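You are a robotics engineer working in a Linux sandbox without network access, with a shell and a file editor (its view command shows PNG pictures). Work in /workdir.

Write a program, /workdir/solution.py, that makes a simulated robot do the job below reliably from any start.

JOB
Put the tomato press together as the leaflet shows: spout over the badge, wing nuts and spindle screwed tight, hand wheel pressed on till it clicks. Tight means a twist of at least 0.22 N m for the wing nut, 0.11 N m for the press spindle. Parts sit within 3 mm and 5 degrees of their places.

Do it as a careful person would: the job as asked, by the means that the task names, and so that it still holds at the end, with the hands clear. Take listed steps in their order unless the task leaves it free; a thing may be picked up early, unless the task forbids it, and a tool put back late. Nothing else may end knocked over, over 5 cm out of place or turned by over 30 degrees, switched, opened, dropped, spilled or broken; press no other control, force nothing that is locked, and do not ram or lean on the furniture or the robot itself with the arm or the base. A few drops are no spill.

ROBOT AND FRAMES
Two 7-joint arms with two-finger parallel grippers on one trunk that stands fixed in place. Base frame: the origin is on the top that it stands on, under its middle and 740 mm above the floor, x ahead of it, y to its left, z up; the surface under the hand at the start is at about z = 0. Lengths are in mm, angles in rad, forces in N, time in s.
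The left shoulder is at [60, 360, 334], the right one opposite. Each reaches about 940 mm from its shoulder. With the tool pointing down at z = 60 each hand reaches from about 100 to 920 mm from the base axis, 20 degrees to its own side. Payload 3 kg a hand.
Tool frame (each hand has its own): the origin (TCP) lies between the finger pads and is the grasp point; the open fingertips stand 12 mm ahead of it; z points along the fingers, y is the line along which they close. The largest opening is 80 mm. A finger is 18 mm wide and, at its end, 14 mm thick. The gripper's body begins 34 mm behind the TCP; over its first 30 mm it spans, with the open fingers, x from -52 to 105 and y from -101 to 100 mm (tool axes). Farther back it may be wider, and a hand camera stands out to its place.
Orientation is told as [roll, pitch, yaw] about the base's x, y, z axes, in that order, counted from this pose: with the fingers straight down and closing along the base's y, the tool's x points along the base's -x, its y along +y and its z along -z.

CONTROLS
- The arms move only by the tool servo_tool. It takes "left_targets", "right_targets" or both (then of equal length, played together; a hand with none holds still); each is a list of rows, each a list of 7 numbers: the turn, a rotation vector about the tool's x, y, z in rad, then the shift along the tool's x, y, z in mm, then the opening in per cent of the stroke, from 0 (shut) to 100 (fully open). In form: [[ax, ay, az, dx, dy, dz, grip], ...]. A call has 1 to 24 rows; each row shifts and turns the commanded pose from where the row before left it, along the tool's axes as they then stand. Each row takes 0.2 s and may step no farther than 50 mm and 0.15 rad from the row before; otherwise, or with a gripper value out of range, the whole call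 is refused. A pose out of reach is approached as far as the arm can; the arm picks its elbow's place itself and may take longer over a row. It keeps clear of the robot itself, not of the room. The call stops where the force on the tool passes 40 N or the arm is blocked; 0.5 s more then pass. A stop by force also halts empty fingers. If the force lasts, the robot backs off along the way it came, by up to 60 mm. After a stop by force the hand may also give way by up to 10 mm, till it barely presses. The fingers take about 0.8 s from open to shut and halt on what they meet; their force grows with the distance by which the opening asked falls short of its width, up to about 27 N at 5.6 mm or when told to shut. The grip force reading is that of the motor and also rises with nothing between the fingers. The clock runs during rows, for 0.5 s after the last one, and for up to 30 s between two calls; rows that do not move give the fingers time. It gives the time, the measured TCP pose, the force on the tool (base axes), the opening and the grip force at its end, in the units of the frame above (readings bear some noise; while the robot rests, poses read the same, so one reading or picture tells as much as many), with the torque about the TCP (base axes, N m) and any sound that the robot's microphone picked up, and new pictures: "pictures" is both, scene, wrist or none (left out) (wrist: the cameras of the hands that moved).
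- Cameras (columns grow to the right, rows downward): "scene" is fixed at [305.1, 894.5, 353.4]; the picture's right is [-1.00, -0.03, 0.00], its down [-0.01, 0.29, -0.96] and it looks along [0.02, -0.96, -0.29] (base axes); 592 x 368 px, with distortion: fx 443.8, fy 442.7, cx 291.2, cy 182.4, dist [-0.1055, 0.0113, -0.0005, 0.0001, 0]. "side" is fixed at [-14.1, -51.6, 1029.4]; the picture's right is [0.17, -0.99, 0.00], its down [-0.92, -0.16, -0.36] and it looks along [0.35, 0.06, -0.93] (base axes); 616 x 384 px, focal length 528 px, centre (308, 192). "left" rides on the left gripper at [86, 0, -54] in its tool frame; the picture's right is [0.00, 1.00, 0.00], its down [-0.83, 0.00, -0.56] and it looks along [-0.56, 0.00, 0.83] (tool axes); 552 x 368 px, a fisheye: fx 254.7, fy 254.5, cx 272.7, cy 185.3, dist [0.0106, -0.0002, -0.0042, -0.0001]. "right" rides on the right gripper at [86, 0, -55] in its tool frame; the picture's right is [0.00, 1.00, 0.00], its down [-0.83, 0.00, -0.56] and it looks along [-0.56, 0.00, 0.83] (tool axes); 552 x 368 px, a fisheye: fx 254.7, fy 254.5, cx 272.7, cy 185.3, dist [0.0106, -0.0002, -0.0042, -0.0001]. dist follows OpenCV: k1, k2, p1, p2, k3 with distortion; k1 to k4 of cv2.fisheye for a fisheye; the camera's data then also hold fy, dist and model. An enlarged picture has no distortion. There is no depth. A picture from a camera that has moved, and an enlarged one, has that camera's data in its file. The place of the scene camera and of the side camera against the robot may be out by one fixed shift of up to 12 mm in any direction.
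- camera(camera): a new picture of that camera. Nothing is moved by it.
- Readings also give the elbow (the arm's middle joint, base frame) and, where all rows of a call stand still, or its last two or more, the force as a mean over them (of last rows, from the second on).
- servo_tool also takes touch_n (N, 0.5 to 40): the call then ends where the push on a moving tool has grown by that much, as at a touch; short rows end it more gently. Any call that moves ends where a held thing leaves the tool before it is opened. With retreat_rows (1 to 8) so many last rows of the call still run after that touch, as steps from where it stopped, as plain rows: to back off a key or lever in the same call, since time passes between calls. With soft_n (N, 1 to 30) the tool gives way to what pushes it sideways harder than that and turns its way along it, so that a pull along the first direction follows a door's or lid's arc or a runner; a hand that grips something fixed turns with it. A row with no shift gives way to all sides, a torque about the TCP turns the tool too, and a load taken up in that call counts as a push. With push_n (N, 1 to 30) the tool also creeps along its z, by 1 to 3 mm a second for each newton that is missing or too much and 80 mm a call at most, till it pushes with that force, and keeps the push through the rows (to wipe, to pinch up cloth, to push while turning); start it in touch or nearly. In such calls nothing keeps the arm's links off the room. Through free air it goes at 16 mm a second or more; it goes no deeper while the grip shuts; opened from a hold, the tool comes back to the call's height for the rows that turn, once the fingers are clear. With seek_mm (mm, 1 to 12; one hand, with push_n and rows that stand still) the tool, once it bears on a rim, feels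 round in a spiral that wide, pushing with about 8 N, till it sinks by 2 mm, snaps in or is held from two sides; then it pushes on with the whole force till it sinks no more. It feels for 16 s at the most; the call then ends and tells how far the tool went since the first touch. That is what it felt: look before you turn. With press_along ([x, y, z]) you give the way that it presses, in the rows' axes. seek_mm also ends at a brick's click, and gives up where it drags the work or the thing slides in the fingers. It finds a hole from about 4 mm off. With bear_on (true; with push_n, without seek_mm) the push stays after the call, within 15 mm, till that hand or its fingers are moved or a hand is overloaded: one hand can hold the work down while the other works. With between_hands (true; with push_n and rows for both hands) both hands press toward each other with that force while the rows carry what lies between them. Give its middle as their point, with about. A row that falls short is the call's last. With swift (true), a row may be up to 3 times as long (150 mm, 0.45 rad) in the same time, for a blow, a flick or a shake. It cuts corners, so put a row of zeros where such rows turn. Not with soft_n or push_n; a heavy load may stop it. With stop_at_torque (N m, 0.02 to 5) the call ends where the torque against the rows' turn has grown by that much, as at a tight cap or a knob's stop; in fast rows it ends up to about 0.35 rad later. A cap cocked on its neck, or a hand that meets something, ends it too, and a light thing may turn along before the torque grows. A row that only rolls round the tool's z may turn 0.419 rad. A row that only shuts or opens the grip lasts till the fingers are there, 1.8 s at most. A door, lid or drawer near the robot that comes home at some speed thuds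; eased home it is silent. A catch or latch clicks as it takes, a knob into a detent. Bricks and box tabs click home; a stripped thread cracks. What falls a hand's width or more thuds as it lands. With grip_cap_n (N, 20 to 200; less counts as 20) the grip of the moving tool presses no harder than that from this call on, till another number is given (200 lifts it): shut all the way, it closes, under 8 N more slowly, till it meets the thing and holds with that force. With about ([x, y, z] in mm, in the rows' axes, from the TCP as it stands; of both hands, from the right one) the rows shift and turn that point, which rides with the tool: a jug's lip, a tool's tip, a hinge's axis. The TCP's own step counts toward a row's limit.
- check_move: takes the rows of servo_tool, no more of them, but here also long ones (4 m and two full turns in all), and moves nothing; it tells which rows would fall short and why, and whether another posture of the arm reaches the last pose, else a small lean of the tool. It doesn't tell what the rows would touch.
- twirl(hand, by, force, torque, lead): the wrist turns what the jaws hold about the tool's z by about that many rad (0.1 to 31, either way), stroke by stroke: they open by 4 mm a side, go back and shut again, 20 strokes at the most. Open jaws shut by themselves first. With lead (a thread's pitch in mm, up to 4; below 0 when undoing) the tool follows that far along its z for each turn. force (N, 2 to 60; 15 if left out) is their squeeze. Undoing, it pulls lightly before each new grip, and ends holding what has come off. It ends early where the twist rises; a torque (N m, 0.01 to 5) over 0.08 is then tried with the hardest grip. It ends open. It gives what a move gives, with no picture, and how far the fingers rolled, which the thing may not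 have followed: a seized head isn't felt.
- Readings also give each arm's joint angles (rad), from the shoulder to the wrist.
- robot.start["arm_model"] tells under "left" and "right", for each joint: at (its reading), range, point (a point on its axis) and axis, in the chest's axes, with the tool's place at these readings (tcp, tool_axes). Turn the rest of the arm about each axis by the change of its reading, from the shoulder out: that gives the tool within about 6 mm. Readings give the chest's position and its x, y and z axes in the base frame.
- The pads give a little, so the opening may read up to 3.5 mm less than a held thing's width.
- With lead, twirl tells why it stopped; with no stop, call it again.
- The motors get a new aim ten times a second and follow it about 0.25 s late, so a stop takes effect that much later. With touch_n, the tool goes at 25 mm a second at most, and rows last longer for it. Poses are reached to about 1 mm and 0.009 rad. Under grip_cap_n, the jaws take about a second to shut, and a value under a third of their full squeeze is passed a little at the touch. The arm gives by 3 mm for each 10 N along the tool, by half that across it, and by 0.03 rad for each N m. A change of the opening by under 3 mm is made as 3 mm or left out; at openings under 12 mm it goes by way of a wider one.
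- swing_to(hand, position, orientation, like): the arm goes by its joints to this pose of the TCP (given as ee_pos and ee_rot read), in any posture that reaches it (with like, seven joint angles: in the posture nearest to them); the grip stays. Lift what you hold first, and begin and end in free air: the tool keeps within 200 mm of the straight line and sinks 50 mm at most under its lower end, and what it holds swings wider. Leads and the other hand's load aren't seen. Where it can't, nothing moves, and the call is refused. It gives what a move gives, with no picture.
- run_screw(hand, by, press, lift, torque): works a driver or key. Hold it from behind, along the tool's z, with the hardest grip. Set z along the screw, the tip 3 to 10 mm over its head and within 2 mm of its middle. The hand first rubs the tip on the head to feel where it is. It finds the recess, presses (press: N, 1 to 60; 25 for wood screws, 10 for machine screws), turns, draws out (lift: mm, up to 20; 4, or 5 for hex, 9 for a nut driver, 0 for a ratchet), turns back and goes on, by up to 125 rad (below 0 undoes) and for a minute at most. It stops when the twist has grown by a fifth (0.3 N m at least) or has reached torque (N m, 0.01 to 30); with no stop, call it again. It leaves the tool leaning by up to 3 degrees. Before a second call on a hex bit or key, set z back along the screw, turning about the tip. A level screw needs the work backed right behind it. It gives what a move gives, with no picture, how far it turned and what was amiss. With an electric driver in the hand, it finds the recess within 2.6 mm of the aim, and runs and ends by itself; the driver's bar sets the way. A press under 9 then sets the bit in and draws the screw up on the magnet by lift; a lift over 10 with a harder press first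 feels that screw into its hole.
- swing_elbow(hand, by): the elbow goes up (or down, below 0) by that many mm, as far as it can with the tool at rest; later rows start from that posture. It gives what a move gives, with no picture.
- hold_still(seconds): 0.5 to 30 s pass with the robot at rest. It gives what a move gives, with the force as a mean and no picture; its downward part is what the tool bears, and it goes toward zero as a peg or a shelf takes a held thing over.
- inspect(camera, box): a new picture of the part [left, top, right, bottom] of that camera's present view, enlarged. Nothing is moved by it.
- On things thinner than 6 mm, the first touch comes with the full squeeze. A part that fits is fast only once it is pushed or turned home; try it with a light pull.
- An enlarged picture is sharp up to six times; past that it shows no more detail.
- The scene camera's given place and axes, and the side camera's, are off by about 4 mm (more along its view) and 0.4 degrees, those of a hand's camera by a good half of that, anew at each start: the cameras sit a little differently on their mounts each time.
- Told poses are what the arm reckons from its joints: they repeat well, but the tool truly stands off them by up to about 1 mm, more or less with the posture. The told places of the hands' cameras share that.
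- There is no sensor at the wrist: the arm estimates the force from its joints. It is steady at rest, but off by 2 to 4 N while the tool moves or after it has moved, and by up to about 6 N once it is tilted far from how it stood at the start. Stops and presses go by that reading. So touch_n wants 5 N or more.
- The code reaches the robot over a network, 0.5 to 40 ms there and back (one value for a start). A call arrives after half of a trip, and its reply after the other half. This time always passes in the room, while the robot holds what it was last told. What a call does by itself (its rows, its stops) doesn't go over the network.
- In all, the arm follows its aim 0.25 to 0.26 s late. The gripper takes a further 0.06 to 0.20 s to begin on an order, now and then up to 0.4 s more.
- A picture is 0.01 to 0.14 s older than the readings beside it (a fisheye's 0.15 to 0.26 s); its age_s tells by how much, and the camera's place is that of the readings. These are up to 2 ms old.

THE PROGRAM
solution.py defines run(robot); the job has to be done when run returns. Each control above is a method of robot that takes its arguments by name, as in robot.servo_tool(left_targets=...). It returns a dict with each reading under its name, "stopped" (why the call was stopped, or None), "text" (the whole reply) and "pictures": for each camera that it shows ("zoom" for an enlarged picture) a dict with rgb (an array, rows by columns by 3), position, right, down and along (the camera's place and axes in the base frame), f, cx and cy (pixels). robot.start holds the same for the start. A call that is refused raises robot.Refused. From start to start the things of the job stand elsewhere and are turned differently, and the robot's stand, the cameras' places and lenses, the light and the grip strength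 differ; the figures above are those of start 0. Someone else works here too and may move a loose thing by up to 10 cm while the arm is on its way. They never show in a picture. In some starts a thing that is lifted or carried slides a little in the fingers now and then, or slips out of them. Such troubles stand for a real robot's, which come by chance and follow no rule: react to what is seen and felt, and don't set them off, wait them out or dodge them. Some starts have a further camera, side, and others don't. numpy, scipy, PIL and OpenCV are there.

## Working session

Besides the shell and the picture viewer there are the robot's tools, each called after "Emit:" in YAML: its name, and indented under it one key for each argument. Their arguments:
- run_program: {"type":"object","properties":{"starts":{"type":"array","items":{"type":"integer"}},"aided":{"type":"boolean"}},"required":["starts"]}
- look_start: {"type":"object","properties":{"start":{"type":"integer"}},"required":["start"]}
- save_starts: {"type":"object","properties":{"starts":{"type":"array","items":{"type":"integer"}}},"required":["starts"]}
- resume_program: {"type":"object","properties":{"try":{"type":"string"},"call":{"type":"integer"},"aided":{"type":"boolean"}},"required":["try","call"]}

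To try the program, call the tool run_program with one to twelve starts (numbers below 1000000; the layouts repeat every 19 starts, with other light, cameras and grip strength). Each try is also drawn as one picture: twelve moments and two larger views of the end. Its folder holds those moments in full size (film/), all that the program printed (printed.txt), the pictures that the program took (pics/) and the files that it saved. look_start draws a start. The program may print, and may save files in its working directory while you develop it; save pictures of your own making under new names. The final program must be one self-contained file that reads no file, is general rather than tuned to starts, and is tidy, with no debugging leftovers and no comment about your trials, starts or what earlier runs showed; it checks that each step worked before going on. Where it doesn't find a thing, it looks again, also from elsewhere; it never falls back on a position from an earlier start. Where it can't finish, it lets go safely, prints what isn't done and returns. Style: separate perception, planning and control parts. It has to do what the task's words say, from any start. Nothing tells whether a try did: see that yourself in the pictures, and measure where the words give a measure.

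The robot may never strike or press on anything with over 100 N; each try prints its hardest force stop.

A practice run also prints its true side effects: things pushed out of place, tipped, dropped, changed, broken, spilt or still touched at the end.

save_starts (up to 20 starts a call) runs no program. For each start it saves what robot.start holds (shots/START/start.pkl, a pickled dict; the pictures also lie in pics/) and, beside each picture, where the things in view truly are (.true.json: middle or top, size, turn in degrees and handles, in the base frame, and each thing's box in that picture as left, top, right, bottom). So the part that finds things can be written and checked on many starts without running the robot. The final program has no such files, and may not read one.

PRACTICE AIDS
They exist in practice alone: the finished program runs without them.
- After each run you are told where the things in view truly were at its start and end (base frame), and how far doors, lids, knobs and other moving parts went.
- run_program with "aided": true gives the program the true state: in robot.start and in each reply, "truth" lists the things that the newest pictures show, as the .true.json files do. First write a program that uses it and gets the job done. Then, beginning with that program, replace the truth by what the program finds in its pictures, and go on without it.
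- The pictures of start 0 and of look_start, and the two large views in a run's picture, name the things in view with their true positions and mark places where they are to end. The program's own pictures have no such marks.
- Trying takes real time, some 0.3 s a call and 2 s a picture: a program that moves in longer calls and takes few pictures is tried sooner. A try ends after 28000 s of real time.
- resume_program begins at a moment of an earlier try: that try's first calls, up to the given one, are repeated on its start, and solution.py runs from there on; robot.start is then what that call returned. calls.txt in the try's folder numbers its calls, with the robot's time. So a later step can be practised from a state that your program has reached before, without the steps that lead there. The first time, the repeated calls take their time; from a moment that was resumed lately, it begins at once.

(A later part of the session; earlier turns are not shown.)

View /workdir/v/a.jpg

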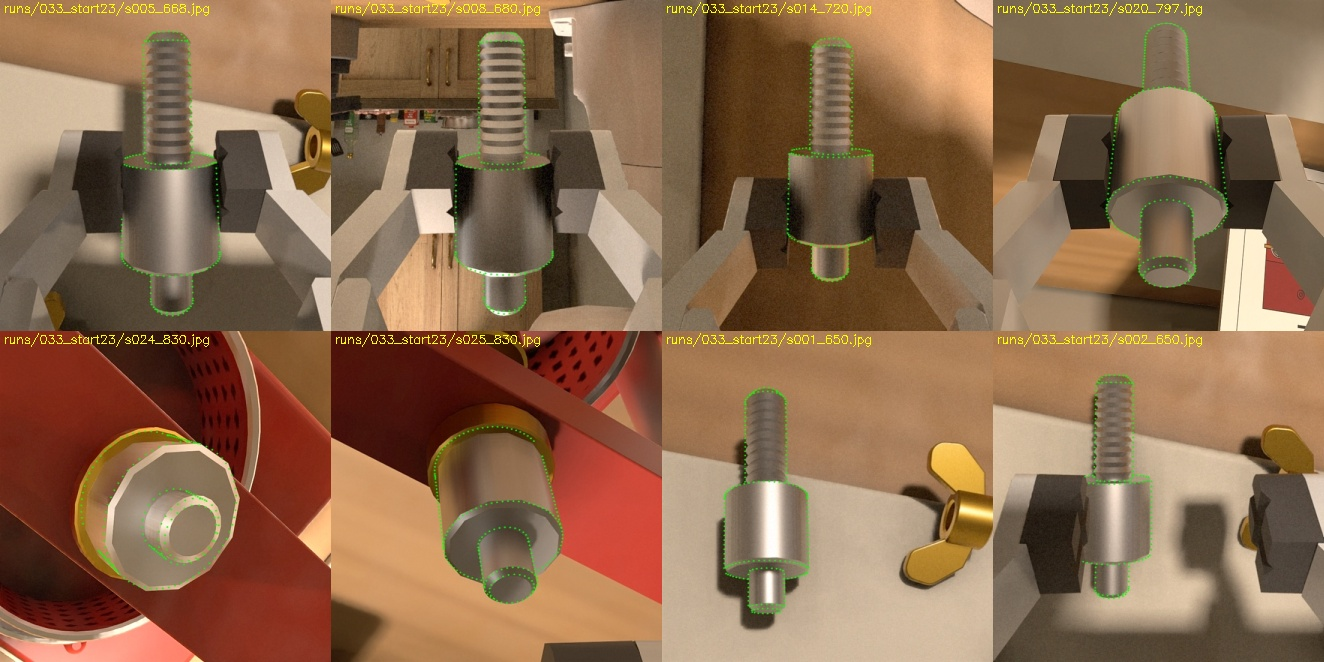

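```bash
cd /workdir; ls; wc -l src/*.py; cat build.py; ls dev
```

```text
bak
build.py
dev
mont.py
pics
runs
shots
solution.py
src
start0
tab.py
v
   256 src/a_geometry.py
   116 src/b_parts.py
   150 src/c_robot.py
   266 src/d_vision.py
    68 src/e_ascene.py
   316 src/e_bsearch.py
   289 src/e_planning.py
   372 src/e_zgrasps.py
   194 src/f_control.py
   371 src/g_skills.py
   165 src/h_task.py
  2563 total
"""build.py [final | extra files]: concatenates src/*.py into solution.py; 'final' strips the dev lines"""
import sys,glob,re
src=''.join(open(f).read() for f in sorted(glob.glob('src/*.py')))
if sys.argv[1:]==['final']:
    src=''.join(l for l in src.splitlines(True) if not re.match(r'\s*(note|show)\(',l) and '# DEV' not in l)
else:
    src+=''.join(open(f).read() for f in ['dev/log.py']+sys.argv[1:])
compile(src,'solution.py','exec');open('solution.py','w').write(src)
aid.py
c1.py
c2.py
c3.py
c4.py
c5.py
f1.py
fake.py
found21.pkl
found23.pkl
found25.pkl
found26.pkl
found28.pkl
found30.pkl
found32.pkl
found33.pkl
found35.pkl
found36.pkl
g1.py
g2.py
l.sh
lib0.py
log.py
m1.py
m2.py
m3.py
m4.py
m5.py
mk.py
p1.py
p2.py
p3.py
p4.py
p5.py
par.sh
poses.pkl
r1.py
s1.py
s2.py
s3.py
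sub.py
sv.py
truth.py
util.py
v1.py
vis.py
x1.py
x2.py
x3.py
x4.py
x5.py
y1.py
y2.py
y3.py
y4.py
y5.py
z1.py
z2.py
z3.py
z4.py
z5.py
```

```bash
cd /workdir; cat src/a_geometry.py src/b_parts.py
```

```text
import copy
import functools
import itertools
import math
from typing import NamedTuple

import cv2
import numpy as np
from scipy.spatial.transform import Rotation


# ======================================================================================
# Geometry: rigid transforms (4 x 4 matrices, mm) and simple solids
# ======================================================================================

UP = np.array([0.0, 0.0, 1.0])


def shift(x=0.0, y=0.0, z=0.0):
    pose = np.eye(4)
    pose[:3, 3] = x, y, z
    return pose


def turn(vector):
    pose = np.eye(4)
    pose[:3, :3] = cv2.Rodrigues(np.asarray(vector, float))[0]
    return pose


def rot_x(angle):
    return turn([angle, 0.0, 0.0])


def rot_y(angle):
    return turn([0.0, angle, 0.0])


def rot_z(angle):
    return turn([0.0, 0.0, angle])


def inverse(pose):
    result = np.eye(4)
    result[:3, :3] = pose[:3, :3].T
    result[:3, 3] = -pose[:3, :3].T @ pose[:3, 3]
    return result


def apply(pose, points):
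    return np.asarray(points, float) @ pose[:3, :3].T + pose[:3, 3]


def moved(pose, offset):
    """The pose shifted along the base axes."""
    return shift(*offset) @ pose


def placed(pose, position):
    """The same orientation at another position."""
    return moved(pose, np.asarray(position, float) - pose[:3, 3])


def unit(vectors):
    vectors = np.asarray(vectors, float)
    return vectors / np.maximum(np.linalg.norm(vectors, axis=-1, keepdims=True), 1e-9)


def rotation_vector(pose):
    return Rotation.from_matrix(pose[:3, :3]).as_rotvec()


def turn_between(start, end):
    """The shortest turn that takes one direction into another."""
    axis = np.cross(start, end)
    if np.linalg.norm(axis) < 1e-9:
        return np.eye(4) if np.dot(start, end) > 0 else rot_x(math.pi)
    return turn(unit(axis) * math.atan2(np.linalg.norm(axis), np.dot(start, end)))


def tilt_of(pose):
    return math.acos(np.clip(pose[2, 2], -1.0, 1.0))


def yaw_of(pose):
    return math.atan2(pose[1, 0], pose[0, 0])


def upright(pose):
    """The pose with its tilt taken out."""
    return placed(turn_between(pose[:3, 2], UP) @ pose, pose[:3, 3])


def wrap(angle, period=2 * math.pi):
    return (angle + period / 2) % period - period / 2


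def angle_between(first, second):
    """The turn from one pose to another."""
    return np.linalg.norm(rotation_vector(inverse(first) @ second))


def distance_between(first, second):
    return np.linalg.norm(first[:3, 3] - second[:3, 3])


def circle_of(count):
    return np.arange(count) * 2 * math.pi / count


def spaced(start, end, step):
    """Points from start to end, both included, at most one step apart."""
    length = np.linalg.norm(np.subtract(end, start))
    return np.linspace(start, end, int(math.ceil(length / step)) + 1)


def blend(start, end, share):
    """The pose that lies a share of the straight way from start to end."""
    part_turn = turn(rotation_vector(inverse(start) @ end) * share)
    return placed(start @ part_turn, start[:3, 3] + share * (end[:3, 3] - start[:3, 3]))


class Round:
    """A solid of revolution about z. Its outer and inner profiles list (radius, height), going up."""

    def __init__(self, outer, inner=(), frame=None):
        self.outer, self.inner = np.array(outer, float), np.array(inner, float).reshape(-1, 2)
        self.frame = np.eye(4) if frame is None else frame

    def contains(self, points, inset):
        r, z = np.hypot(points[..., 0], points[..., 1]), points[..., 2]
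        inside = r < np.interp(z, self.outer[:, 1], self.outer[:, 0], left=-np.inf, right=-np.inf) - inset
        if len(self.inner):
            inside &= r > np.interp(z, self.inner[:, 1], self.inner[:, 0], left=-np.inf, right=-np.inf) + inset
        return inside

    def surface(self, step):
        low, high = self.outer[[0, -1], 1]
        ends = [(np.interp(z, self.inner[:, 1], self.inner[:, 0], left=0, right=0) if len(self.inner) else 0, z)
                for z in (low, high)]
        profile = [ends[0], *self.outer, ends[1]]
        points = []
        for r, z in np.concatenate([spaced(a, b, step)[:-1] for a, b in zip(profile, profile[1:])] + [ends[1:]]):
            angles = circle_of(max(1, int(math.ceil(2 * math.pi * r / step))))
            points.append(np.c_[r * np.cos(angles), r * np.sin(angles), np.full(len(angles), z)])
        return np.concatenate(points)

    def edges(self, eye, step):
        """Points and tangents of the rims and of the outlines as seen from the eye."""
        points, tangents = [], []
        for r, z in np.r_[self.outer, self.inner]:
            angles = circle_of(max(8, int(2 * math.pi * r / step)))
            c, s, zero = np.cos(angles), np.sin(angles), np.zeros(len(angles))
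            points.append(np.c_[r * c, r * s, zero + z])
            tangents.append(np.c_[-s, c, zero])
        reach = math.hypot(eye[0], eye[1])
        for (r0, z0), (r1, z1) in zip(self.outer, self.outer[1:]):
            level_radius = r0 + (r1 - r0) * (eye[2] - z0) / max(z1 - z0, 1e-6)
            for side in (-1, 1) if reach > abs(level_radius) and z1 - z0 > step else ():
                angle = math.atan2(eye[1], eye[0]) + side * math.acos(level_radius / reach)
                line = spaced(*[[r * math.cos(angle), r * math.sin(angle), z] for r, z in ((r0, z0), (r1, z1))], step)
                points.append((line[1:] + line[:-1]) / 2)
                tangents.append(np.tile(unit(line[1] - line[0]), (len(line) - 1, 1)))
        return np.concatenate(points), np.concatenate(tangents)


def cylinder(radius, low, high, bore=0.0, frame=None):
    return Round([(radius, low), (radius, high)], [(bore, low), (bore, high)] if bore else (), frame)


class Prism:
    """A convex polygon (counter-clockwise) drawn out along z."""

    def __init__(self, outline, low, high, frame=None):
        self.outline, self.low, self.high = np.array(outline, float), low, high
        self.frame = np.eye(4) if frame is None else frame
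        self.sides = list(zip(self.outline, np.roll(self.outline, -1, axis=0)))
        self.normals = unit([[b[1] - a[1], a[0] - b[0]] for a, b in self.sides])
        self.offsets = (self.normals * self.outline).sum(1)

    def contains(self, points, inset):
        z = points[..., 2]
        within = (points[..., :2] @ self.normals.T < self.offsets - inset).all(-1)
        return within & (z > self.low + inset) & (z < self.high - inset)

    def surface(self, step):
        border = np.concatenate([spaced(a, b, step)[:-1] for a, b in self.sides])
        points = [np.c_[border, np.full(len(border), z)] for z in spaced(self.low, self.high, step)]
        axes = [spaced(a, b, step) for a, b in zip(self.outline.min(0), self.outline.max(0))]
        grid = np.stack(np.meshgrid(*axes), -1).reshape(-1, 2)
        grid = grid[(grid @ self.normals.T < self.offsets - 0.1).all(-1)]
        points += [np.c_[grid, np.full(len(grid), z)] for z in (self.low, self.high)]
        return np.concatenate(points)

    def edges(self, eye, step):
        lines = [([*a, z], [*b, z]) for a, b in self.sides for z in (self.low, self.high)]
        lines += [([*a, self.low], [*a, self.high]) for a in self.outline]
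        points, tangents = [], []
        for a, b in lines:
            line = spaced(a, b, step)
            points.append((line[1:] + line[:-1]) / 2)
            tangents.append(np.tile(unit(line[1] - line[0]), (len(line) - 1, 1)))
        return np.concatenate(points), np.concatenate(tangents)


def box(x0, x1, y0, y1, low, high, frame=None):
    return Prism([(x0, y0), (x1, y0), (x1, y1), (x0, y1)], low, high, frame)


def profile_xz(outline, half_width):
    """A prism whose outline is given in the x-z plane."""
    return Prism(outline, -half_width, half_width, rot_x(math.pi / 2))


class Shape:
    """A union of solids."""

    def __init__(self, *solids):
        self.solids = solids
        self._surfaces = {}
        points = self.surface(6.0)
        self.low, self.high = points.min(0), points.max(0)
        self.middle = (self.low + self.high) / 2
        self.reach = np.linalg.norm(points - self.middle, axis=1).max()

    def surface(self, step):
        if step not in self._surfaces:
            self._surfaces[step] = np.concatenate([apply(s.frame, s.surface(step)) for s in self.solids])
        return self._surfaces[step]

    def contains(self, points, inset=0.0):
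        near = ((points > self.low - 1) & (points < self.high + 1)).all(-1)
        chosen = points[near]
        inside = np.zeros(len(chosen), bool)
        for solid in self.solids:
            inside |= solid.contains(apply(inverse(solid.frame), chosen), inset)
        near[near] = inside
        return near

    def edges(self, eye, step):
        points, tangents = [], []
        for solid in self.solids:
            p, t = solid.edges(apply(inverse(solid.frame), eye), step)
            points.append(apply(solid.frame, p))
            tangents.append(t @ solid.frame[:3, :3].T)
        return np.concatenate(points), np.concatenate(tangents)


def joined(pieces):
    """One shape out of several, each at its pose."""
    solids = []
    for shape, pose in pieces:
        for solid in map(copy.copy, shape.solids):
            solid.frame = pose @ solid.frame
            solids.append(solid)
    return Shape(*solids)


# ======================================================================================
# The parts of the press. Each has its origin at the middle of its underside, z up.
# ======================================================================================

COLUMN_X = 82.0
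BOARD_TOP, BASE_TOP, WASHER_PEG_TOP = 8.0, 18.0, 16.0
TUBE, SLEEVE_PEGS, WASHER_PEGS = shift(20, -12), (shift(20, 100), shift(20, 45)), (shift(-70, 105), shift(-70, 55))
WING = [(6.5, 3), (14, 4.7), (20.6, 12), (20.3, 17.5), (18, 20.5), (13, 20.4), (6.5, 10.5)]

SPOUT = cylinder(5, 59, 84, frame=shift(z=9) @ rot_x(math.pi / 2))
BADGE = box(-36, 36, -70, -67, 3, 15)
SPINDLE_TUBE = cylinder(9.4, BOARD_TOP, 42, bore=6.8, frame=TUBE)

SHAPES = {
    "base": Shape(
        box(-99, 99, -67, 67, 1, 17), BADGE,
        *[Round([(3.85, 17), (4, 153.6), (2.9, 156)], frame=shift(x)) for x in (-COLUMN_X, COLUMN_X)],
        *[Round([(5.3, 18), (5.3, 22), (2, 28)], frame=shift(x, y)) for x in (-46.7, 46.7) for y in (-46.7, 46.7)]),
    "basin": Shape(
        Round([(60, 0), (60, 26)], [(57.5, 4), (57.5, 26)]), Round([(5, 4), (5, 12.7), (3.7, 14)]), SPOUT),
    "disc": Shape(
        Round([(43.5, 0.3), (43.5, 7), (11.8, 7), (11.8, 22)], [(6, 0), (6, 22)]),
        Round([(41.4, 8)], [(39.2, 8)])),
    "drum": Shape(cylinder(48, 0, 66, bore=45.3)),
    "plate": Shape(Round([(43.5, 0), (43.5, 6), (11.9, 6), (11.9, 56), (4, 56), (4, 62.8), (2.8, 64)])),
    "button": Shape(Round([(12, 0.2), (12, 8.8), (12, 13), (11, 14)], [(5.3, 0), (4.7, 0.8), (4.7, 9)])),
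    "sleeve": Shape(Round([(10, 0), (10, 110)], [(5.6, 0), (4.5, 1), (4.5, 109), (5.6, 110)])),
    "crossbar": Shape(box(-100, 100, -16, 16, 0, 16), Round([(13.9, 16), (13.9, 24)], [(6.6, 16), (6.6, 23), (7.6, 24)]),
                      *[Round([(4.8, 16)], frame=shift(x)) for x in (-COLUMN_X, COLUMN_X)]),
    "washer": Shape(Round([(10.45, 0), (10.95, 0.5), (10.95, 2.5), (10.45, 3)],
                          [(5.1, 0), (4.5, 0.6), (4.5, 2.4), (5.1, 3)])),
    "nut": Shape(Round([(8, 0.3), (8, 10.8)], [(5.2, 0), (4.3, 0.9), (4.3, 10.1), (5.2, 11)]),
                 *[Prism(WING, -2, 2, rot_z(a) @ rot_x(math.pi / 2)) for a in (0, math.pi)]),
    "spindle": Shape(Round([(3.8, 0), (6, 2.4), (6, 32), (11.8, 32), (11.8, 53.6), (5, 54), (5, 64), (4.2, 65)])),
    "wheel": Shape(Round([(12.7, 0), (12.7, 15.2), (28, 15.2), (28, 25.1)], [(5.2, 0), (5.2, 10)])),
    "drying board": Shape(box(-138, 138, -148, 148, 0, BOARD_TOP)),
    "peg board": Shape(
        box(-119, 119, -129, 129, 0, BOARD_TOP), SPINDLE_TUBE,
        *[cylinder(3.5, BOARD_TOP, 40, frame=peg) for peg in SLEEVE_PEGS],
        *[Round([(7, BOARD_TOP), (7, WASHER_PEG_TOP), (3.1, WASHER_PEG_TOP), (3.1, 20)], frame=peg) for peg in WASHER_PEGS]),
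    "leaflet": Shape(Prism([(-97, 0), (97, 0), (97, 268), (48, 268)], -210, 210, rot_x(math.pi / 2))),
}


class Body:
    """A part at a pose."""

    def __init__(self, kind, pose):
        self.kind, self.shape, self.pose = kind, SHAPES[kind], pose
        self.seat = np.eye(4)    # its pose on the base, once it is built in

    @property
    def middle(self):
        return apply(self.pose, self.shape.middle)

    def surface(self, step):
        return apply(self.pose, self.shape.surface(step))

    def covers(self, points, inset=0.0):
        """Which points lie over or under the body, if it stands upright."""
        local = apply(inverse(self.pose), points)[..., :2]
        return ((local > self.shape.low[:2] + inset) & (local < self.shape.high[:2] - inset)).all(-1)


class Thread(NamedTuple):
    pitch: float
    tight: float     # the twist (N m) from which on it counts as tight


class Fit(NamedTuple):
    """How a part goes onto another one."""

    kind: str
    mate: str
    seat: tuple               # its place in the mate's frame
    entry: float              # how far above its seat it first meets anything
    drop: float = 0.0         # how far above its seat it may be let go
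    play: float = 0.0         # how far it may be set off its mate's middle, toward the press's
    stand_off: float = 0.0    # how far above its seat it comes to rest until it is screwed or pressed home
    thread: Thread = None


COLUMNS = (COLUMN_X, -COLUMN_X)
LEAFLET_STEPS = [
    Fit("basin", "base", (0, 0, 18), 8),
    Fit("disc", "basin", (0, 0, 4), 10),
    Fit("drum", "disc", (0, 0, 0), 7, play=0.7),
    Fit("plate", "drum", (0, 0, 22), 44, play=0.7),
    Fit("button", "plate", (0, 0, 56), 8, drop=4),
    *[Fit("sleeve", "base", (x, 0, 18), 138, drop=8) for x in COLUMNS],
    Fit("crossbar", "base", (0, 0, 128), 28),
    *[Fit("washer", "base", (x, 0, 144), 12, drop=5) for x in COLUMNS],
    *[Fit("nut", "base", (x, 0, 147), 9, stand_off=7.6, thread=Thread(1.25, 0.22)) for x in COLUMNS],
    Fit("spindle", "crossbar", (0, 0, -8), 32, stand_off=29.0, thread=Thread(3.0, 0.11)),
    Fit("wheel", "spindle", (0, 0, 54), 11, stand_off=4.0),
]


def look_alikes(kind, pose, count=24):
    """The poses at which a part of this kind fills the same space."""
    if kind in ("base", "basin"):
        return [pose]
    if kind in ("crossbar", "nut"):
        return [pose, pose @ rot_z(math.pi)]
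    poses = [pose]
    if kind in ("sleeve", "washer", "drum") and pose[2, 2] < 0.5:
        poses.append(pose @ shift(z=SHAPES[kind].high[2]) @ rot_x(math.pi))
    if tilt_of(pose) > 0.1:
        poses = [p @ rot_z(math.atan2(p[2, 1], p[2, 0])) for p in poses]
    return [p @ rot_z(a) for p in poses for a in circle_of(count)]


def nearest_alike(kind, pose, reference):
    return max(look_alikes(kind, pose, 180), key=lambda alike: (alike[:3, :3] * reference[:3, :3]).sum())
```

```bash
cd /workdir; cat src/c_robot.py src/d_vision.py
```

```text
# ======================================================================================
# Robot model: arm kinematics and the space that arm and hand take up
# ======================================================================================

SIDES = ("left", "right")
TOOL_DOWN = np.diag([-1.0, 1.0, -1.0, 1.0])
FULL_GAP = 80.0
FINGER_TIP = 12.0
CAMERA_MOUNT = shift(86.0, 0.0, -54.0) @ rot_y(-0.5986) @ rot_z(math.pi / 2)

HAND = Shape(
    profile_xz([(-21, -34), (-32, -100), (32, -100), (21, -34)], 104),
    box(-36, 36, -104, 104, -150, -100),
    box(-52, -25, -25, 25, -98, -56),
    cylinder(47, -150, -100),
    box(-16, 16, -16, 16, -30, 1, CAMERA_MOUNT),
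    profile_xz([(28, -104), (90, -76), (84, -64), (28, -88)], 7),
)
FINGER = Shape(
    box(-9, 9, 0, 14, -8, FINGER_TIP),
    Prism([(2, -8), (15, -34), (27, -34), (14, -8)], -10.5, 10.5,
          np.array([[0.0, 0, 1, 0], [1, 0, 0, 0], [0, 1, 0, 0], [0, 0, 0, 1]])),
)
PALM = box(-24, 24, -70, 70, -36, -32).surface(5.0)


def finger_frames(gap):
    return [shift(y=gap / 2), rot_z(math.pi) @ shift(y=gap / 2)]


def pose_from_reading(position, angles):
    pose = shift(*position)
    pose[:3, :3] = Rotation.from_euler("xyz", angles).as_matrix()
    return pose @ TOOL_DOWN


def angles_of(pose):
    return Rotation.from_matrix((pose @ TOOL_DOWN)[:3, :3]).as_euler("xyz")


class Kinematics:
    """One seven-joint arm. Joint vectors are in the convention of the readings."""

    LINKS = [(0, 0, 0), (0, 0, -1), (0, 316, 1), (82.5, 0, 1), (-82.5, 384, -1), (0, 0, 1), (88, 0, 1)]
    TOOL_LENGTH = 207.0
    BALL_RADIUS = 62.0
    # Balls that cover the links: (frame, x, y, z); frame 7 is the tool's.
    BALLS = np.array([
        (1, 0, 0, -65), (1, 0, 0, 65), (1, 0, -80, 0), (1, 0, -160, 0),
        (2, 0, 0, -80), (2, 40, 25, -35), (3, 0, 0, -52), (3, 0, 0, 52), (3, -45, 45, 25),
        (4, 0, 0, -270), (4, 0, 15, -200), (4, 0, 50, -130), (4, 0, 62, -60), (4, 0, 68, 0),
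        (5, 0, 0, 0), (5, 88, 18, 0), (7, 0, 0, -150),
    ], float)
    HAND_BALLS = np.array([(0, y, z) for y in (-72, -25, 25, 72) for z in (-66, -115)]
                          + [(85, 0, -70), (0, -28, -12), (0, 28, -12)], float)
    HAND_BALL_RADIUS = 38.0

    def __init__(self, side, start):
        model = start["arm_model"][side]
        self.side = side
        self.shoulder = np.array(model["point"][0]) + start["chest position"]
        self.limits = np.array(model["range"])
        mirror = -1.0 if side == "left" else 1.0
        self.signs = np.array([mirror, 1, mirror, -1, mirror, -1, mirror])
        self.offsets = np.array([0, 0, 0, 0, 0, math.pi, mirror * math.pi / 4])
        self.stroke_start = self.limits[6].mean() - mirror * math.pi / 2
        self.shunned = []    # postures that the robot has refused
        self.owners = self.BALLS[:, 0].astype(int)
        self.centres = self.BALLS[:, 1:].copy()
        self.centres[np.isin(self.owners, (2, 4)), 1] *= mirror
        self.centres[self.owners == 3, 2] *= mirror
        self.flange = shift(z=self.TOOL_LENGTH) @ rot_z(math.pi - mirror * math.pi / 4)

    def frames(self, joints):
        """The seven joint frames and the tool's, for n joint vectors: n x 8 x 4 x 4."""
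        angles = np.atleast_2d(joints) * self.signs + self.offsets
        frame, frames = shift(*self.shoulder), []
        for (a, d, quarter), angle in zip(self.LINKS, angles.T):
            spin = np.tile(np.eye(4), (len(angle), 1, 1))
            spin[:, 0, 0] = spin[:, 1, 1] = np.cos(angle)
            spin[:, 1, 0], spin[:, 0, 1] = np.sin(angle), -np.sin(angle)
            frame = frame @ (shift(x=a) @ rot_x(quarter * math.pi / 2) @ shift(z=d)) @ spin
            frames.append(frame)
        return np.stack(frames + [frame @ self.flange], 1)

    def tool(self, joints):
        return self.frames(joints)[0, 7]

    def balls(self, frames):
        """Centres of the arm's balls and of the hand's."""
        owner = frames[:, self.owners]
        arm = np.einsum("nkij,kj->nki", owner[..., :3, :3], self.centres) + owner[..., :3, 3]
        hand = self.HAND_BALLS @ frames[:, 7, :3, :3].transpose(0, 2, 1) + frames[:, 7, None, :3, 3]
        return arm, hand

    def slack(self, joints):
        """How far the joint nearest to its limit is from it."""
        return np.minimum(joints - self.limits[:, 0], self.limits[:, 1] - joints).min(-1)

    def postures(self, poses, samples=81):
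        """All postures for the tool poses, sampled over the last joint: (pose index, joints)."""
        wrist_frames = np.asarray(poses) @ inverse(self.flange)
        index = np.repeat(np.arange(len(wrist_frames)), samples)
        q7 = np.tile(np.linspace(-2.8, 2.8, samples), len(wrist_frames))
        frame = wrist_frames[index]
        x6 = frame[:, :3, 0] * np.cos(q7)[:, None] - frame[:, :3, 1] * np.sin(q7)[:, None]
        y6 = -frame[:, :3, 2]
        span = frame[:, :3, 3] - 88 * x6 - self.shoulder
        a, b = 316 * 384 - 82.5 ** 2, -82.5 * 700
        with np.errstate(invalid="ignore"):
            cosine = ((span ** 2).sum(1) - 2 * 82.5 ** 2 - 316 ** 2 - 384 ** 2) / 2 / math.hypot(a, b)
            q4 = math.atan2(b, a) - np.arccos(cosine)
            c4, s4 = np.cos(q4)[:, None], np.sin(q4)[:, None]
            across, along = 82.5 * c4 + 316 * s4 - 82.5, 316 * c4 - 82.5 * s4 + 384
            u, v = (span * x6).sum(1), (span * y6).sum(1)
            spread = np.arccos(along[:, 0] / np.hypot(u, v))
        found = []
        for branch in (-1, 1):
            q6 = (np.arctan2(u, v) + branch * spread) % (2 * math.pi)
            c6, s6 = np.cos(q6)[:, None], np.sin(q6)[:, None]
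            z5, x5 = s6 * x6 + c6 * y6, c6 * x6 - s6 * y6
            x4 = (span - along * z5) / across
            q5 = np.arctan2((x4 * np.cross(x6, y6)).sum(1), (x4 * x5).sum(1))
            x3, z3 = c4 * x4 - s4 * z5, s4 * x4 + c4 * z5
            for lean in (-1, 1):
                q2 = lean * np.arccos(np.clip(z3[:, 2], -1, 1))
                q1 = np.arctan2(lean * z3[:, 1], lean * z3[:, 0])
                c1, s1 = np.cos(q1), np.sin(q1)
                q3 = np.arctan2(x3[:, 1] * c1 - x3[:, 0] * s1,
                                (x3[:, 0] * c1 + x3[:, 1] * s1) * np.cos(q2) - x3[:, 2] * np.sin(q2))
                found.append(np.stack([q1, q2, q3, q4, q5, q6, q7], 1))
        joints = (np.concatenate(found) - self.offsets) * self.signs
        valid = self.slack(joints) > 0.03
        return np.tile(index, 4)[valid], joints[valid]

    def follow(self, joints, pose):
        """The posture for the pose that is reached from the given one with least motion."""
        joints = np.array(joints, float)
        for _ in range(12):
            frames = self.frames(joints)[0]
            tool = frames[7]
            error = np.r_[(pose[:3, 3] - tool[:3, 3]) / 300, rotation_vector(pose @ inverse(tool))]
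            if np.abs(error).max() < 3e-4:
                return joints
            axes = frames[:7, :3, 2] * self.signs[:, None]
            jacobian = np.c_[np.cross(axes, tool[:3, 3] - frames[:7, :3, 3]) / 300, axes].T
            joints += jacobian.T @ np.linalg.solve(jacobian @ jacobian.T + 1e-4 * np.eye(6), error)
        return None


# ======================================================================================
# Perception I: pictures, and fitting a part's edges to them
# ======================================================================================

def camera_pose(picture):
    axes = np.column_stack([picture["right"], picture["down"], picture["along"]])
    pose = shift(*picture["position"])
    pose[:3, :3] = Rotation.from_matrix(axes).as_matrix()
    return pose


def look_up(image, pixels):
    """Bilinear samples of an image; zero outside it."""
    flat = pixels.reshape(-1, 2).astype(np.float32)
    padded = np.pad(flat, ((0, -len(flat) % 512 + 512), (0, 0))).reshape(-1, 512, 2)
    values = cv2.remap(image, padded, None, cv2.INTER_LINEAR)
    return values.reshape(-1, *image.shape[2:])[:len(flat)].reshape(*pixels.shape[:-1], *image.shape[2:])


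class View:
    """A picture without distortion, with its camera and the things known to block its sight."""

    def __init__(self, rgb, pose, focal, centre, blockers=()):
        self.rgb, self.pose, self.focal, self.centre = rgb, pose, focal, np.array(centre, float)
        self.blockers = list(blockers)
        self.size = np.array(rgb.shape[1::-1])
        smooth = cv2.GaussianBlur(rgb.astype(np.float32), (0, 0), 1.0)
        gx, gy = (cv2.Sobel(smooth, cv2.CV_32F, *order, scale=1 / 8) for order in ((1, 0), (0, 1)))
        tensor = np.stack([(gx * gx).mean(2), (gx * gy).mean(2), (gy * gy).mean(2)], -1)
        grain = np.percentile(np.sqrt(tensor[::3, ::3, 0] + tensor[::3, ::3, 2]), 40)
        brightness = cv2.GaussianBlur(smooth.mean(2), (0, 0), 4.0)
        self.tensor = tensor / ((0.012 * brightness + 1.5 * grain + 0.05) ** 2)[..., None]
        self.chroma = -np.diff(np.log(smooth + 4), axis=2)    # red against green, green against blue
        self.wood = np.zeros(2)                               # the chroma of the table in this camera

    @property
    def eye(self):
        return self.pose[:3, 3]

    def project(self, points):
        local = (points - self.eye) @ self.pose[:3, :3]
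        return local[..., :2] / np.maximum(local[..., 2:], 1.0) * self.focal + self.centre

    def rays(self, pixels):
        flat = (np.asarray(pixels, float) - self.centre) / self.focal
        return unit(np.concatenate([flat, np.ones_like(flat[..., :1])], -1) @ self.pose[:3, :3].T)

    def shows(self, points, border=3):
        pixels = self.project(points)
        return ((pixels > border) & (pixels < self.size - 1 - border)).all(-1)

    def pixel_size(self, point):
        return np.linalg.norm(point - self.eye) / self.focal

    def edge_strength(self, pixels, direction):
        """0 to 1: how clearly an edge runs through each pixel in the given direction."""
        return directed_strength(look_up(self.tensor, pixels), direction[..., 0], direction[..., 1])

    def layers(self):
        """The strength of edges in eight directions."""
        return [(255 * directed_strength(self.tensor, math.cos(a), math.sin(a)) ** 2).astype(np.uint8)
                for a in circle_of(8) / 2]

    def edge_maps(self, tolerance):
        """For each direction: how much an edge within the tolerance (in pixels) stands out against
        edges of other directions. Also gives the scale of the maps."""
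        block, width = max(1, int(tolerance / 1.5)), 2 * int(round(0.8 * tolerance)) + 1
        grown = [cv2.dilate(layer, np.ones((width, width), np.uint8))[::block, ::block] for layer in self.layers]
        maps = np.array([cv2.GaussianBlur(g.astype(np.float32), (0, 0), 0.6 * tolerance / block) for g in grown])
        return (maps - 0.8 * maps.mean(0)) / 255, 1 / block

    def tint(self, name, points):
        """0 to 1: how clearly the picture has the named colour where the points show."""
        red, yellow = np.moveaxis(look_up(self.chroma, self.project(points)) - self.wood, -1, 0)
        excess = {"red": red - 0.12, "brass": yellow - 0.13 - np.abs(red + 0.03), "grey": np.minimum(-0.1 - red, -yellow)}
        return np.clip(excess[name] / 0.1, 0, 1)


def directed_strength(tensor, c, s):
    xx, xy, yy = np.moveaxis(tensor, -1, 0)
    along = np.maximum(xx * c * c + 2 * xy * c * s + yy * s * s, 0)
    excess = np.maximum(np.sqrt(np.maximum(xx + yy - along, 0)) - 1.5 * np.sqrt(along), 0)
    return excess / (excess + 1.0)


def hidden_by(shape, pose, points, eye):
    """Which points the shape at this pose hides from the eye."""
    to_local = inverse(pose)
    points, eye = apply(to_local, points), apply(to_local, eye)
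    directions = unit(eye - points)
    with np.errstate(divide="ignore", invalid="ignore"):
        bounds = (np.stack([shape.low - 0.5, shape.high + 0.5])[:, None] - points) / directions
    first = np.maximum(bounds.min(0).max(1), 0.8)
    last = np.minimum(bounds.max(0).min(1), np.linalg.norm(eye - points, axis=1))
    hidden = last > first
    if hidden.any():
        count = int(np.clip((last - first)[hidden].max() / 1.5, 6, 70))
        depths = first[hidden, None] + (last - first)[hidden, None] * np.linspace(0, 1, count) ** 1.4
        samples = points[hidden, None] + depths[..., None] * directions[hidden, None]
        hidden[hidden] = shape.contains(samples, 0.15).any(1)
    return hidden


def visible_edges(shape, pose, view, others=()):
    """Points and tangents, in the shape's frame, of the edges that the view should show."""
    field = view.pixel_size(apply(pose, shape.middle)) * view.size[0]
    step = float(np.clip(min(shape.reach / 16, field / 70), 1.0, 6.0))
    points, tangents = shape.edges(apply(inverse(pose), view.eye), step)
    world = apply(pose, points)
    seen = view.shows(world)
    seen &= np.abs((unit(world - view.eye) * (tangents @ pose[:3, :3].T)).sum(1)) < 0.95
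    for blocker, place in [(shape, pose), *view.blockers, *others]:
        seen[seen] = ~hidden_by(blocker, place, world[seen], view.eye)
    return points[seen], tangents[seen]


def match_edges(view, points, tangents, spread):
    """For each edge point: the normal across the line of sight, how far off the picture's edge
    lies along it (mm), and how sure that is."""
    normals = unit(np.cross(tangents, points - view.eye))
    pixel = view.pixel_size(points.mean(0))
    spread = max(spread, 1.2 * pixel)
    step = max(0.7 * pixel, spread / 8)
    offsets = np.arange(-int(2.5 * spread / step) - 1, int(2.5 * spread / step) + 2) * step
    direction = unit(view.project(points + 0.2 * tangents) - view.project(points))
    profile = view.edge_strength(view.project(points[:, None] + offsets[:, None] * normals[:, None]),
                                 direction[:, None])
    before, here, after = profile[:, :-2], profile[:, 1:-1], profile[:, 2:]
    peak = offsets[1:-1] + step * np.clip((after - before) / np.maximum(4 * here - 2 * before - 2 * after, 1e-6), -0.5, 0.5)
    weight = ((here > before) & (here >= after)) * here ** 3 * np.exp(-0.5 * (peak / spread) ** 2)
    total = weight.sum(1)
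    return normals, (weight * peak).sum(1) / (total + 1e-9), total / (total + 0.08)


def edge_equations(view, pose, edges, spread, pivot):
    """Normal equations for a small turn about the pivot and a shift that align the edges."""
    if len(edges[0]) < 4:
        return np.zeros((6, 6)), np.zeros(6)
    points = apply(pose, edges[0])
    normals, offsets, weights = match_edges(view, points, edges[1] @ pose[:3, :3].T, spread)
    rows = np.c_[np.cross(points - pivot, normals), normals]
    weights = weights / (0.3 * spread + view.pixel_size(pivot)) ** 2 / 4
    return (rows.T * weights) @ rows, (rows.T * weights) @ offsets


def discount_size(matrix, vector, sight, doubt):
    """The equations if, by its size in the picture, a thing's distance is known only within the doubt."""
    along = np.r_[0.0, 0.0, 0.0, unit(sight)]
    column = matrix @ along
    gain = column / (along @ column + 1 / doubt ** 2)
    return matrix - np.outer(gain, column), vector - gain * (along @ vector)


def nudged(pose, twist, pivot):
    return shift(*(pivot + twist[3:])) @ turn(twist[:3]) @ shift(*-pivot) @ pose


FREE = (0.5, 0.5, 0.5, 30.0, 30.0, 30.0)
LEVEL = (1e-4, 1e-4, 0.5, 30.0, 30.0, 30.0)


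def fit_pose(shape, pose, views, spreads=(3.0, 1.5, 0.7, 0.35), doubt=FREE, others=(), about=None):
    """The pose near the given one at which the shape's edges lie on those of the pictures.
    doubt: how far the pose may be off, as turns and shifts (base axes) of a point of the shape;
    or their covariance."""
    prior, total = np.linalg.inv(doubt if np.ndim(doubt) == 2 else np.diag(np.square(doubt))), np.zeros(6)
    size_doubt = 0.45 / np.median(shape.high - shape.low)
    for spread in spreads:
        edges = [visible_edges(shape, pose, view, others) for view in views]
        for _ in range(5):
            pivot = apply(pose, shape.middle if about is None else about)
            matrix, vector = prior.copy(), -prior @ total
            for view, seen in zip(views, edges):
                sight = apply(pose, shape.middle) - view.eye
                a, b = discount_size(*edge_equations(view, pose, seen, spread, pivot), sight,
                                     size_doubt * np.linalg.norm(sight))
                matrix, vector = matrix + a, vector + b
            twist = 1.3 * np.linalg.solve(matrix, vector)
            pose, total = nudged(pose, twist, pivot), total + twist
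            if np.linalg.norm(twist[3:]) + shape.reach * np.linalg.norm(twist[:3]) < 0.04 * spread:
                break
    return pose


def confirmed_edges(shape, pose, views, others=(), tolerance=0.5):
    """0 to 1 for each of the shape's visible edge points: how well the pictures confirm it."""
    values = [np.zeros(0)]
    for view in views:
        points, tangents = visible_edges(shape, pose, view, others)
        if len(points) >= 4:
            values.append(match_edges(view, apply(pose, points), tangents @ pose[:3, :3].T, tolerance)[2])
    return np.concatenate(values)


def edge_support(shape, pose, views, others=(), tolerance=0.5):
    """0 to 1: the share of the shape's visible edges that the pictures confirm."""
    values = confirmed_edges(shape, pose, views, others, tolerance)
    return float(values.sum() / (len(values) + 4))


NARROWING = (3.0, 1.5, 0.7, 0.35)


def best_fit(shape, pose, views, doubt, others=(), about=None, widest=3.0):
    """Like fit_pose, but a wide search is believed only where it does better than a narrow one.
    Also gives the share of the edges that the pictures confirm."""
    best = pose, -1.0
    for first in reversed(range(NARROWING.index(widest), len(NARROWING) - 1)):
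        found = fit_pose(shape, pose, views, NARROWING[first:], doubt, others, about)
        support = edge_support(shape, found, views, others, 0.3)
        best = (found, support) if support > best[1] + 0.005 else best
    return best


def held_pose(shape, grip, view, downs):
    """The pose of a held part in the tool's frame, from a picture in that frame, and how well it fits.
    It may have swung between the pads, or slid in one of the directions that have been down."""
    about = apply(inverse(grip), (0, 0, 4))
    slides = np.c_[np.zeros((len(downs), 3)), np.multiply(downs, (1, 0, 1))]
    doubt = np.diag(np.square((0.05, 0.05, 0.05, 0.35, 0.5, 0.35))) + 4.0 * slides.T @ slides / len(slides)
    best = best_fit(shape, grip, [view], doubt, about=about)
    if best[1] < 0.6:
        starts = [shift(*far * slides.mean(0)[3:]) @ shift(x, 0, 4) @ rot_y(pitch) @ shift(z=-4) @ grip
                  for far, x, pitch in itertools.product((0, 4, 8), (-3, 0, 3), (-0.3, 0, 0.3))]
        poses = [fit_pose(shape, start, [view], doubt=(0.15, 0.2, 0.1, 2.0, 0.7, 2.0), about=about) for start in starts]
        other = max(((pose, edge_support(shape, pose, [view], (), 0.3)) for pose in poses), key=lambda fit: fit[1])
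        best = other if other[1] > best[1] + 0.06 else best
    return best


# Straight edges of a finger pad, in the finger's frame.
PAD_EDGES = np.array([
    [(8.8, 2.5, -5.3), (8.8, 8.5, -5.3)], [(-8.8, 2.0, -5.3), (-8.8, 8.5, -5.3)],
    [(8.8, 9.39, -4.3), (8.8, 9.39, 7.0)], [(6.8, 8.24, -5.3), (-7.8, 8.24, -5.3)],
    [(7.1, 2.0, 11.18), (7.1, 9.0, 11.18)], [(-8.8, 0.0, -4.8), (-8.8, 0.0, -0.3)]])


def pad_edges(gap, side):
    points = np.linspace(PAD_EDGES[:, 0], PAD_EDGES[:, 1], 8, axis=1).reshape(-1, 3) + [0, gap / 2, 0]
    tangents = np.repeat(unit(PAD_EDGES[:, 1] - PAD_EDGES[:, 0]), 8, axis=0)
    return points * [1, side, 1], tangents * [1, side, 1]


def true_mount(shots):
    """Where the camera sits on the hand, from pictures of the pads: (view in the tool frame, pad edges).
    Returns the correction to the told camera pose, and how well the pads fit."""
    told = shots[0][0].pose
    grid = np.stack(np.meshgrid(spaced(-7.5, 7.5, 0.3), spaced(-7.5, 7.5, 0.3), spaced(-12, 12, 1.0)), -1).reshape(-1, 3)
    offsets, score = grid @ told[:3, :3].T, 0.0
    for view, (points, tangents) in shots:
        direction = unit(view.project(points + tangents) - view.project(points))[::2]
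        score = score + view.edge_strength(view.project(points[::2] + offsets[:, None]), direction).sum(1)
    pads, total = shift(*offsets[np.argmax(score)]), np.zeros(6)
    prior = np.diag([1 / 0.002 ** 2] * 3 + [0.0] * 3)
    for spread in np.repeat((0.4, 0.25, 0.15, 0.1), 6):
        matrix, vector = prior + 0.01 * np.eye(6), -prior @ total
        for view, edges in shots:
            a, b = edge_equations(view, pads, edges, spread, np.zeros(3))
            matrix, vector = matrix + 4 * a, vector + 4 * b
        twist = np.linalg.solve(matrix, vector)
        pads, total = nudged(pads, twist, np.zeros(3)), total + twist
    support = np.mean([match_edges(view, apply(pads, p), t, 0.1)[2].mean() for view, (p, t) in shots])
    return inverse(told) @ inverse(pads) @ told, support
```

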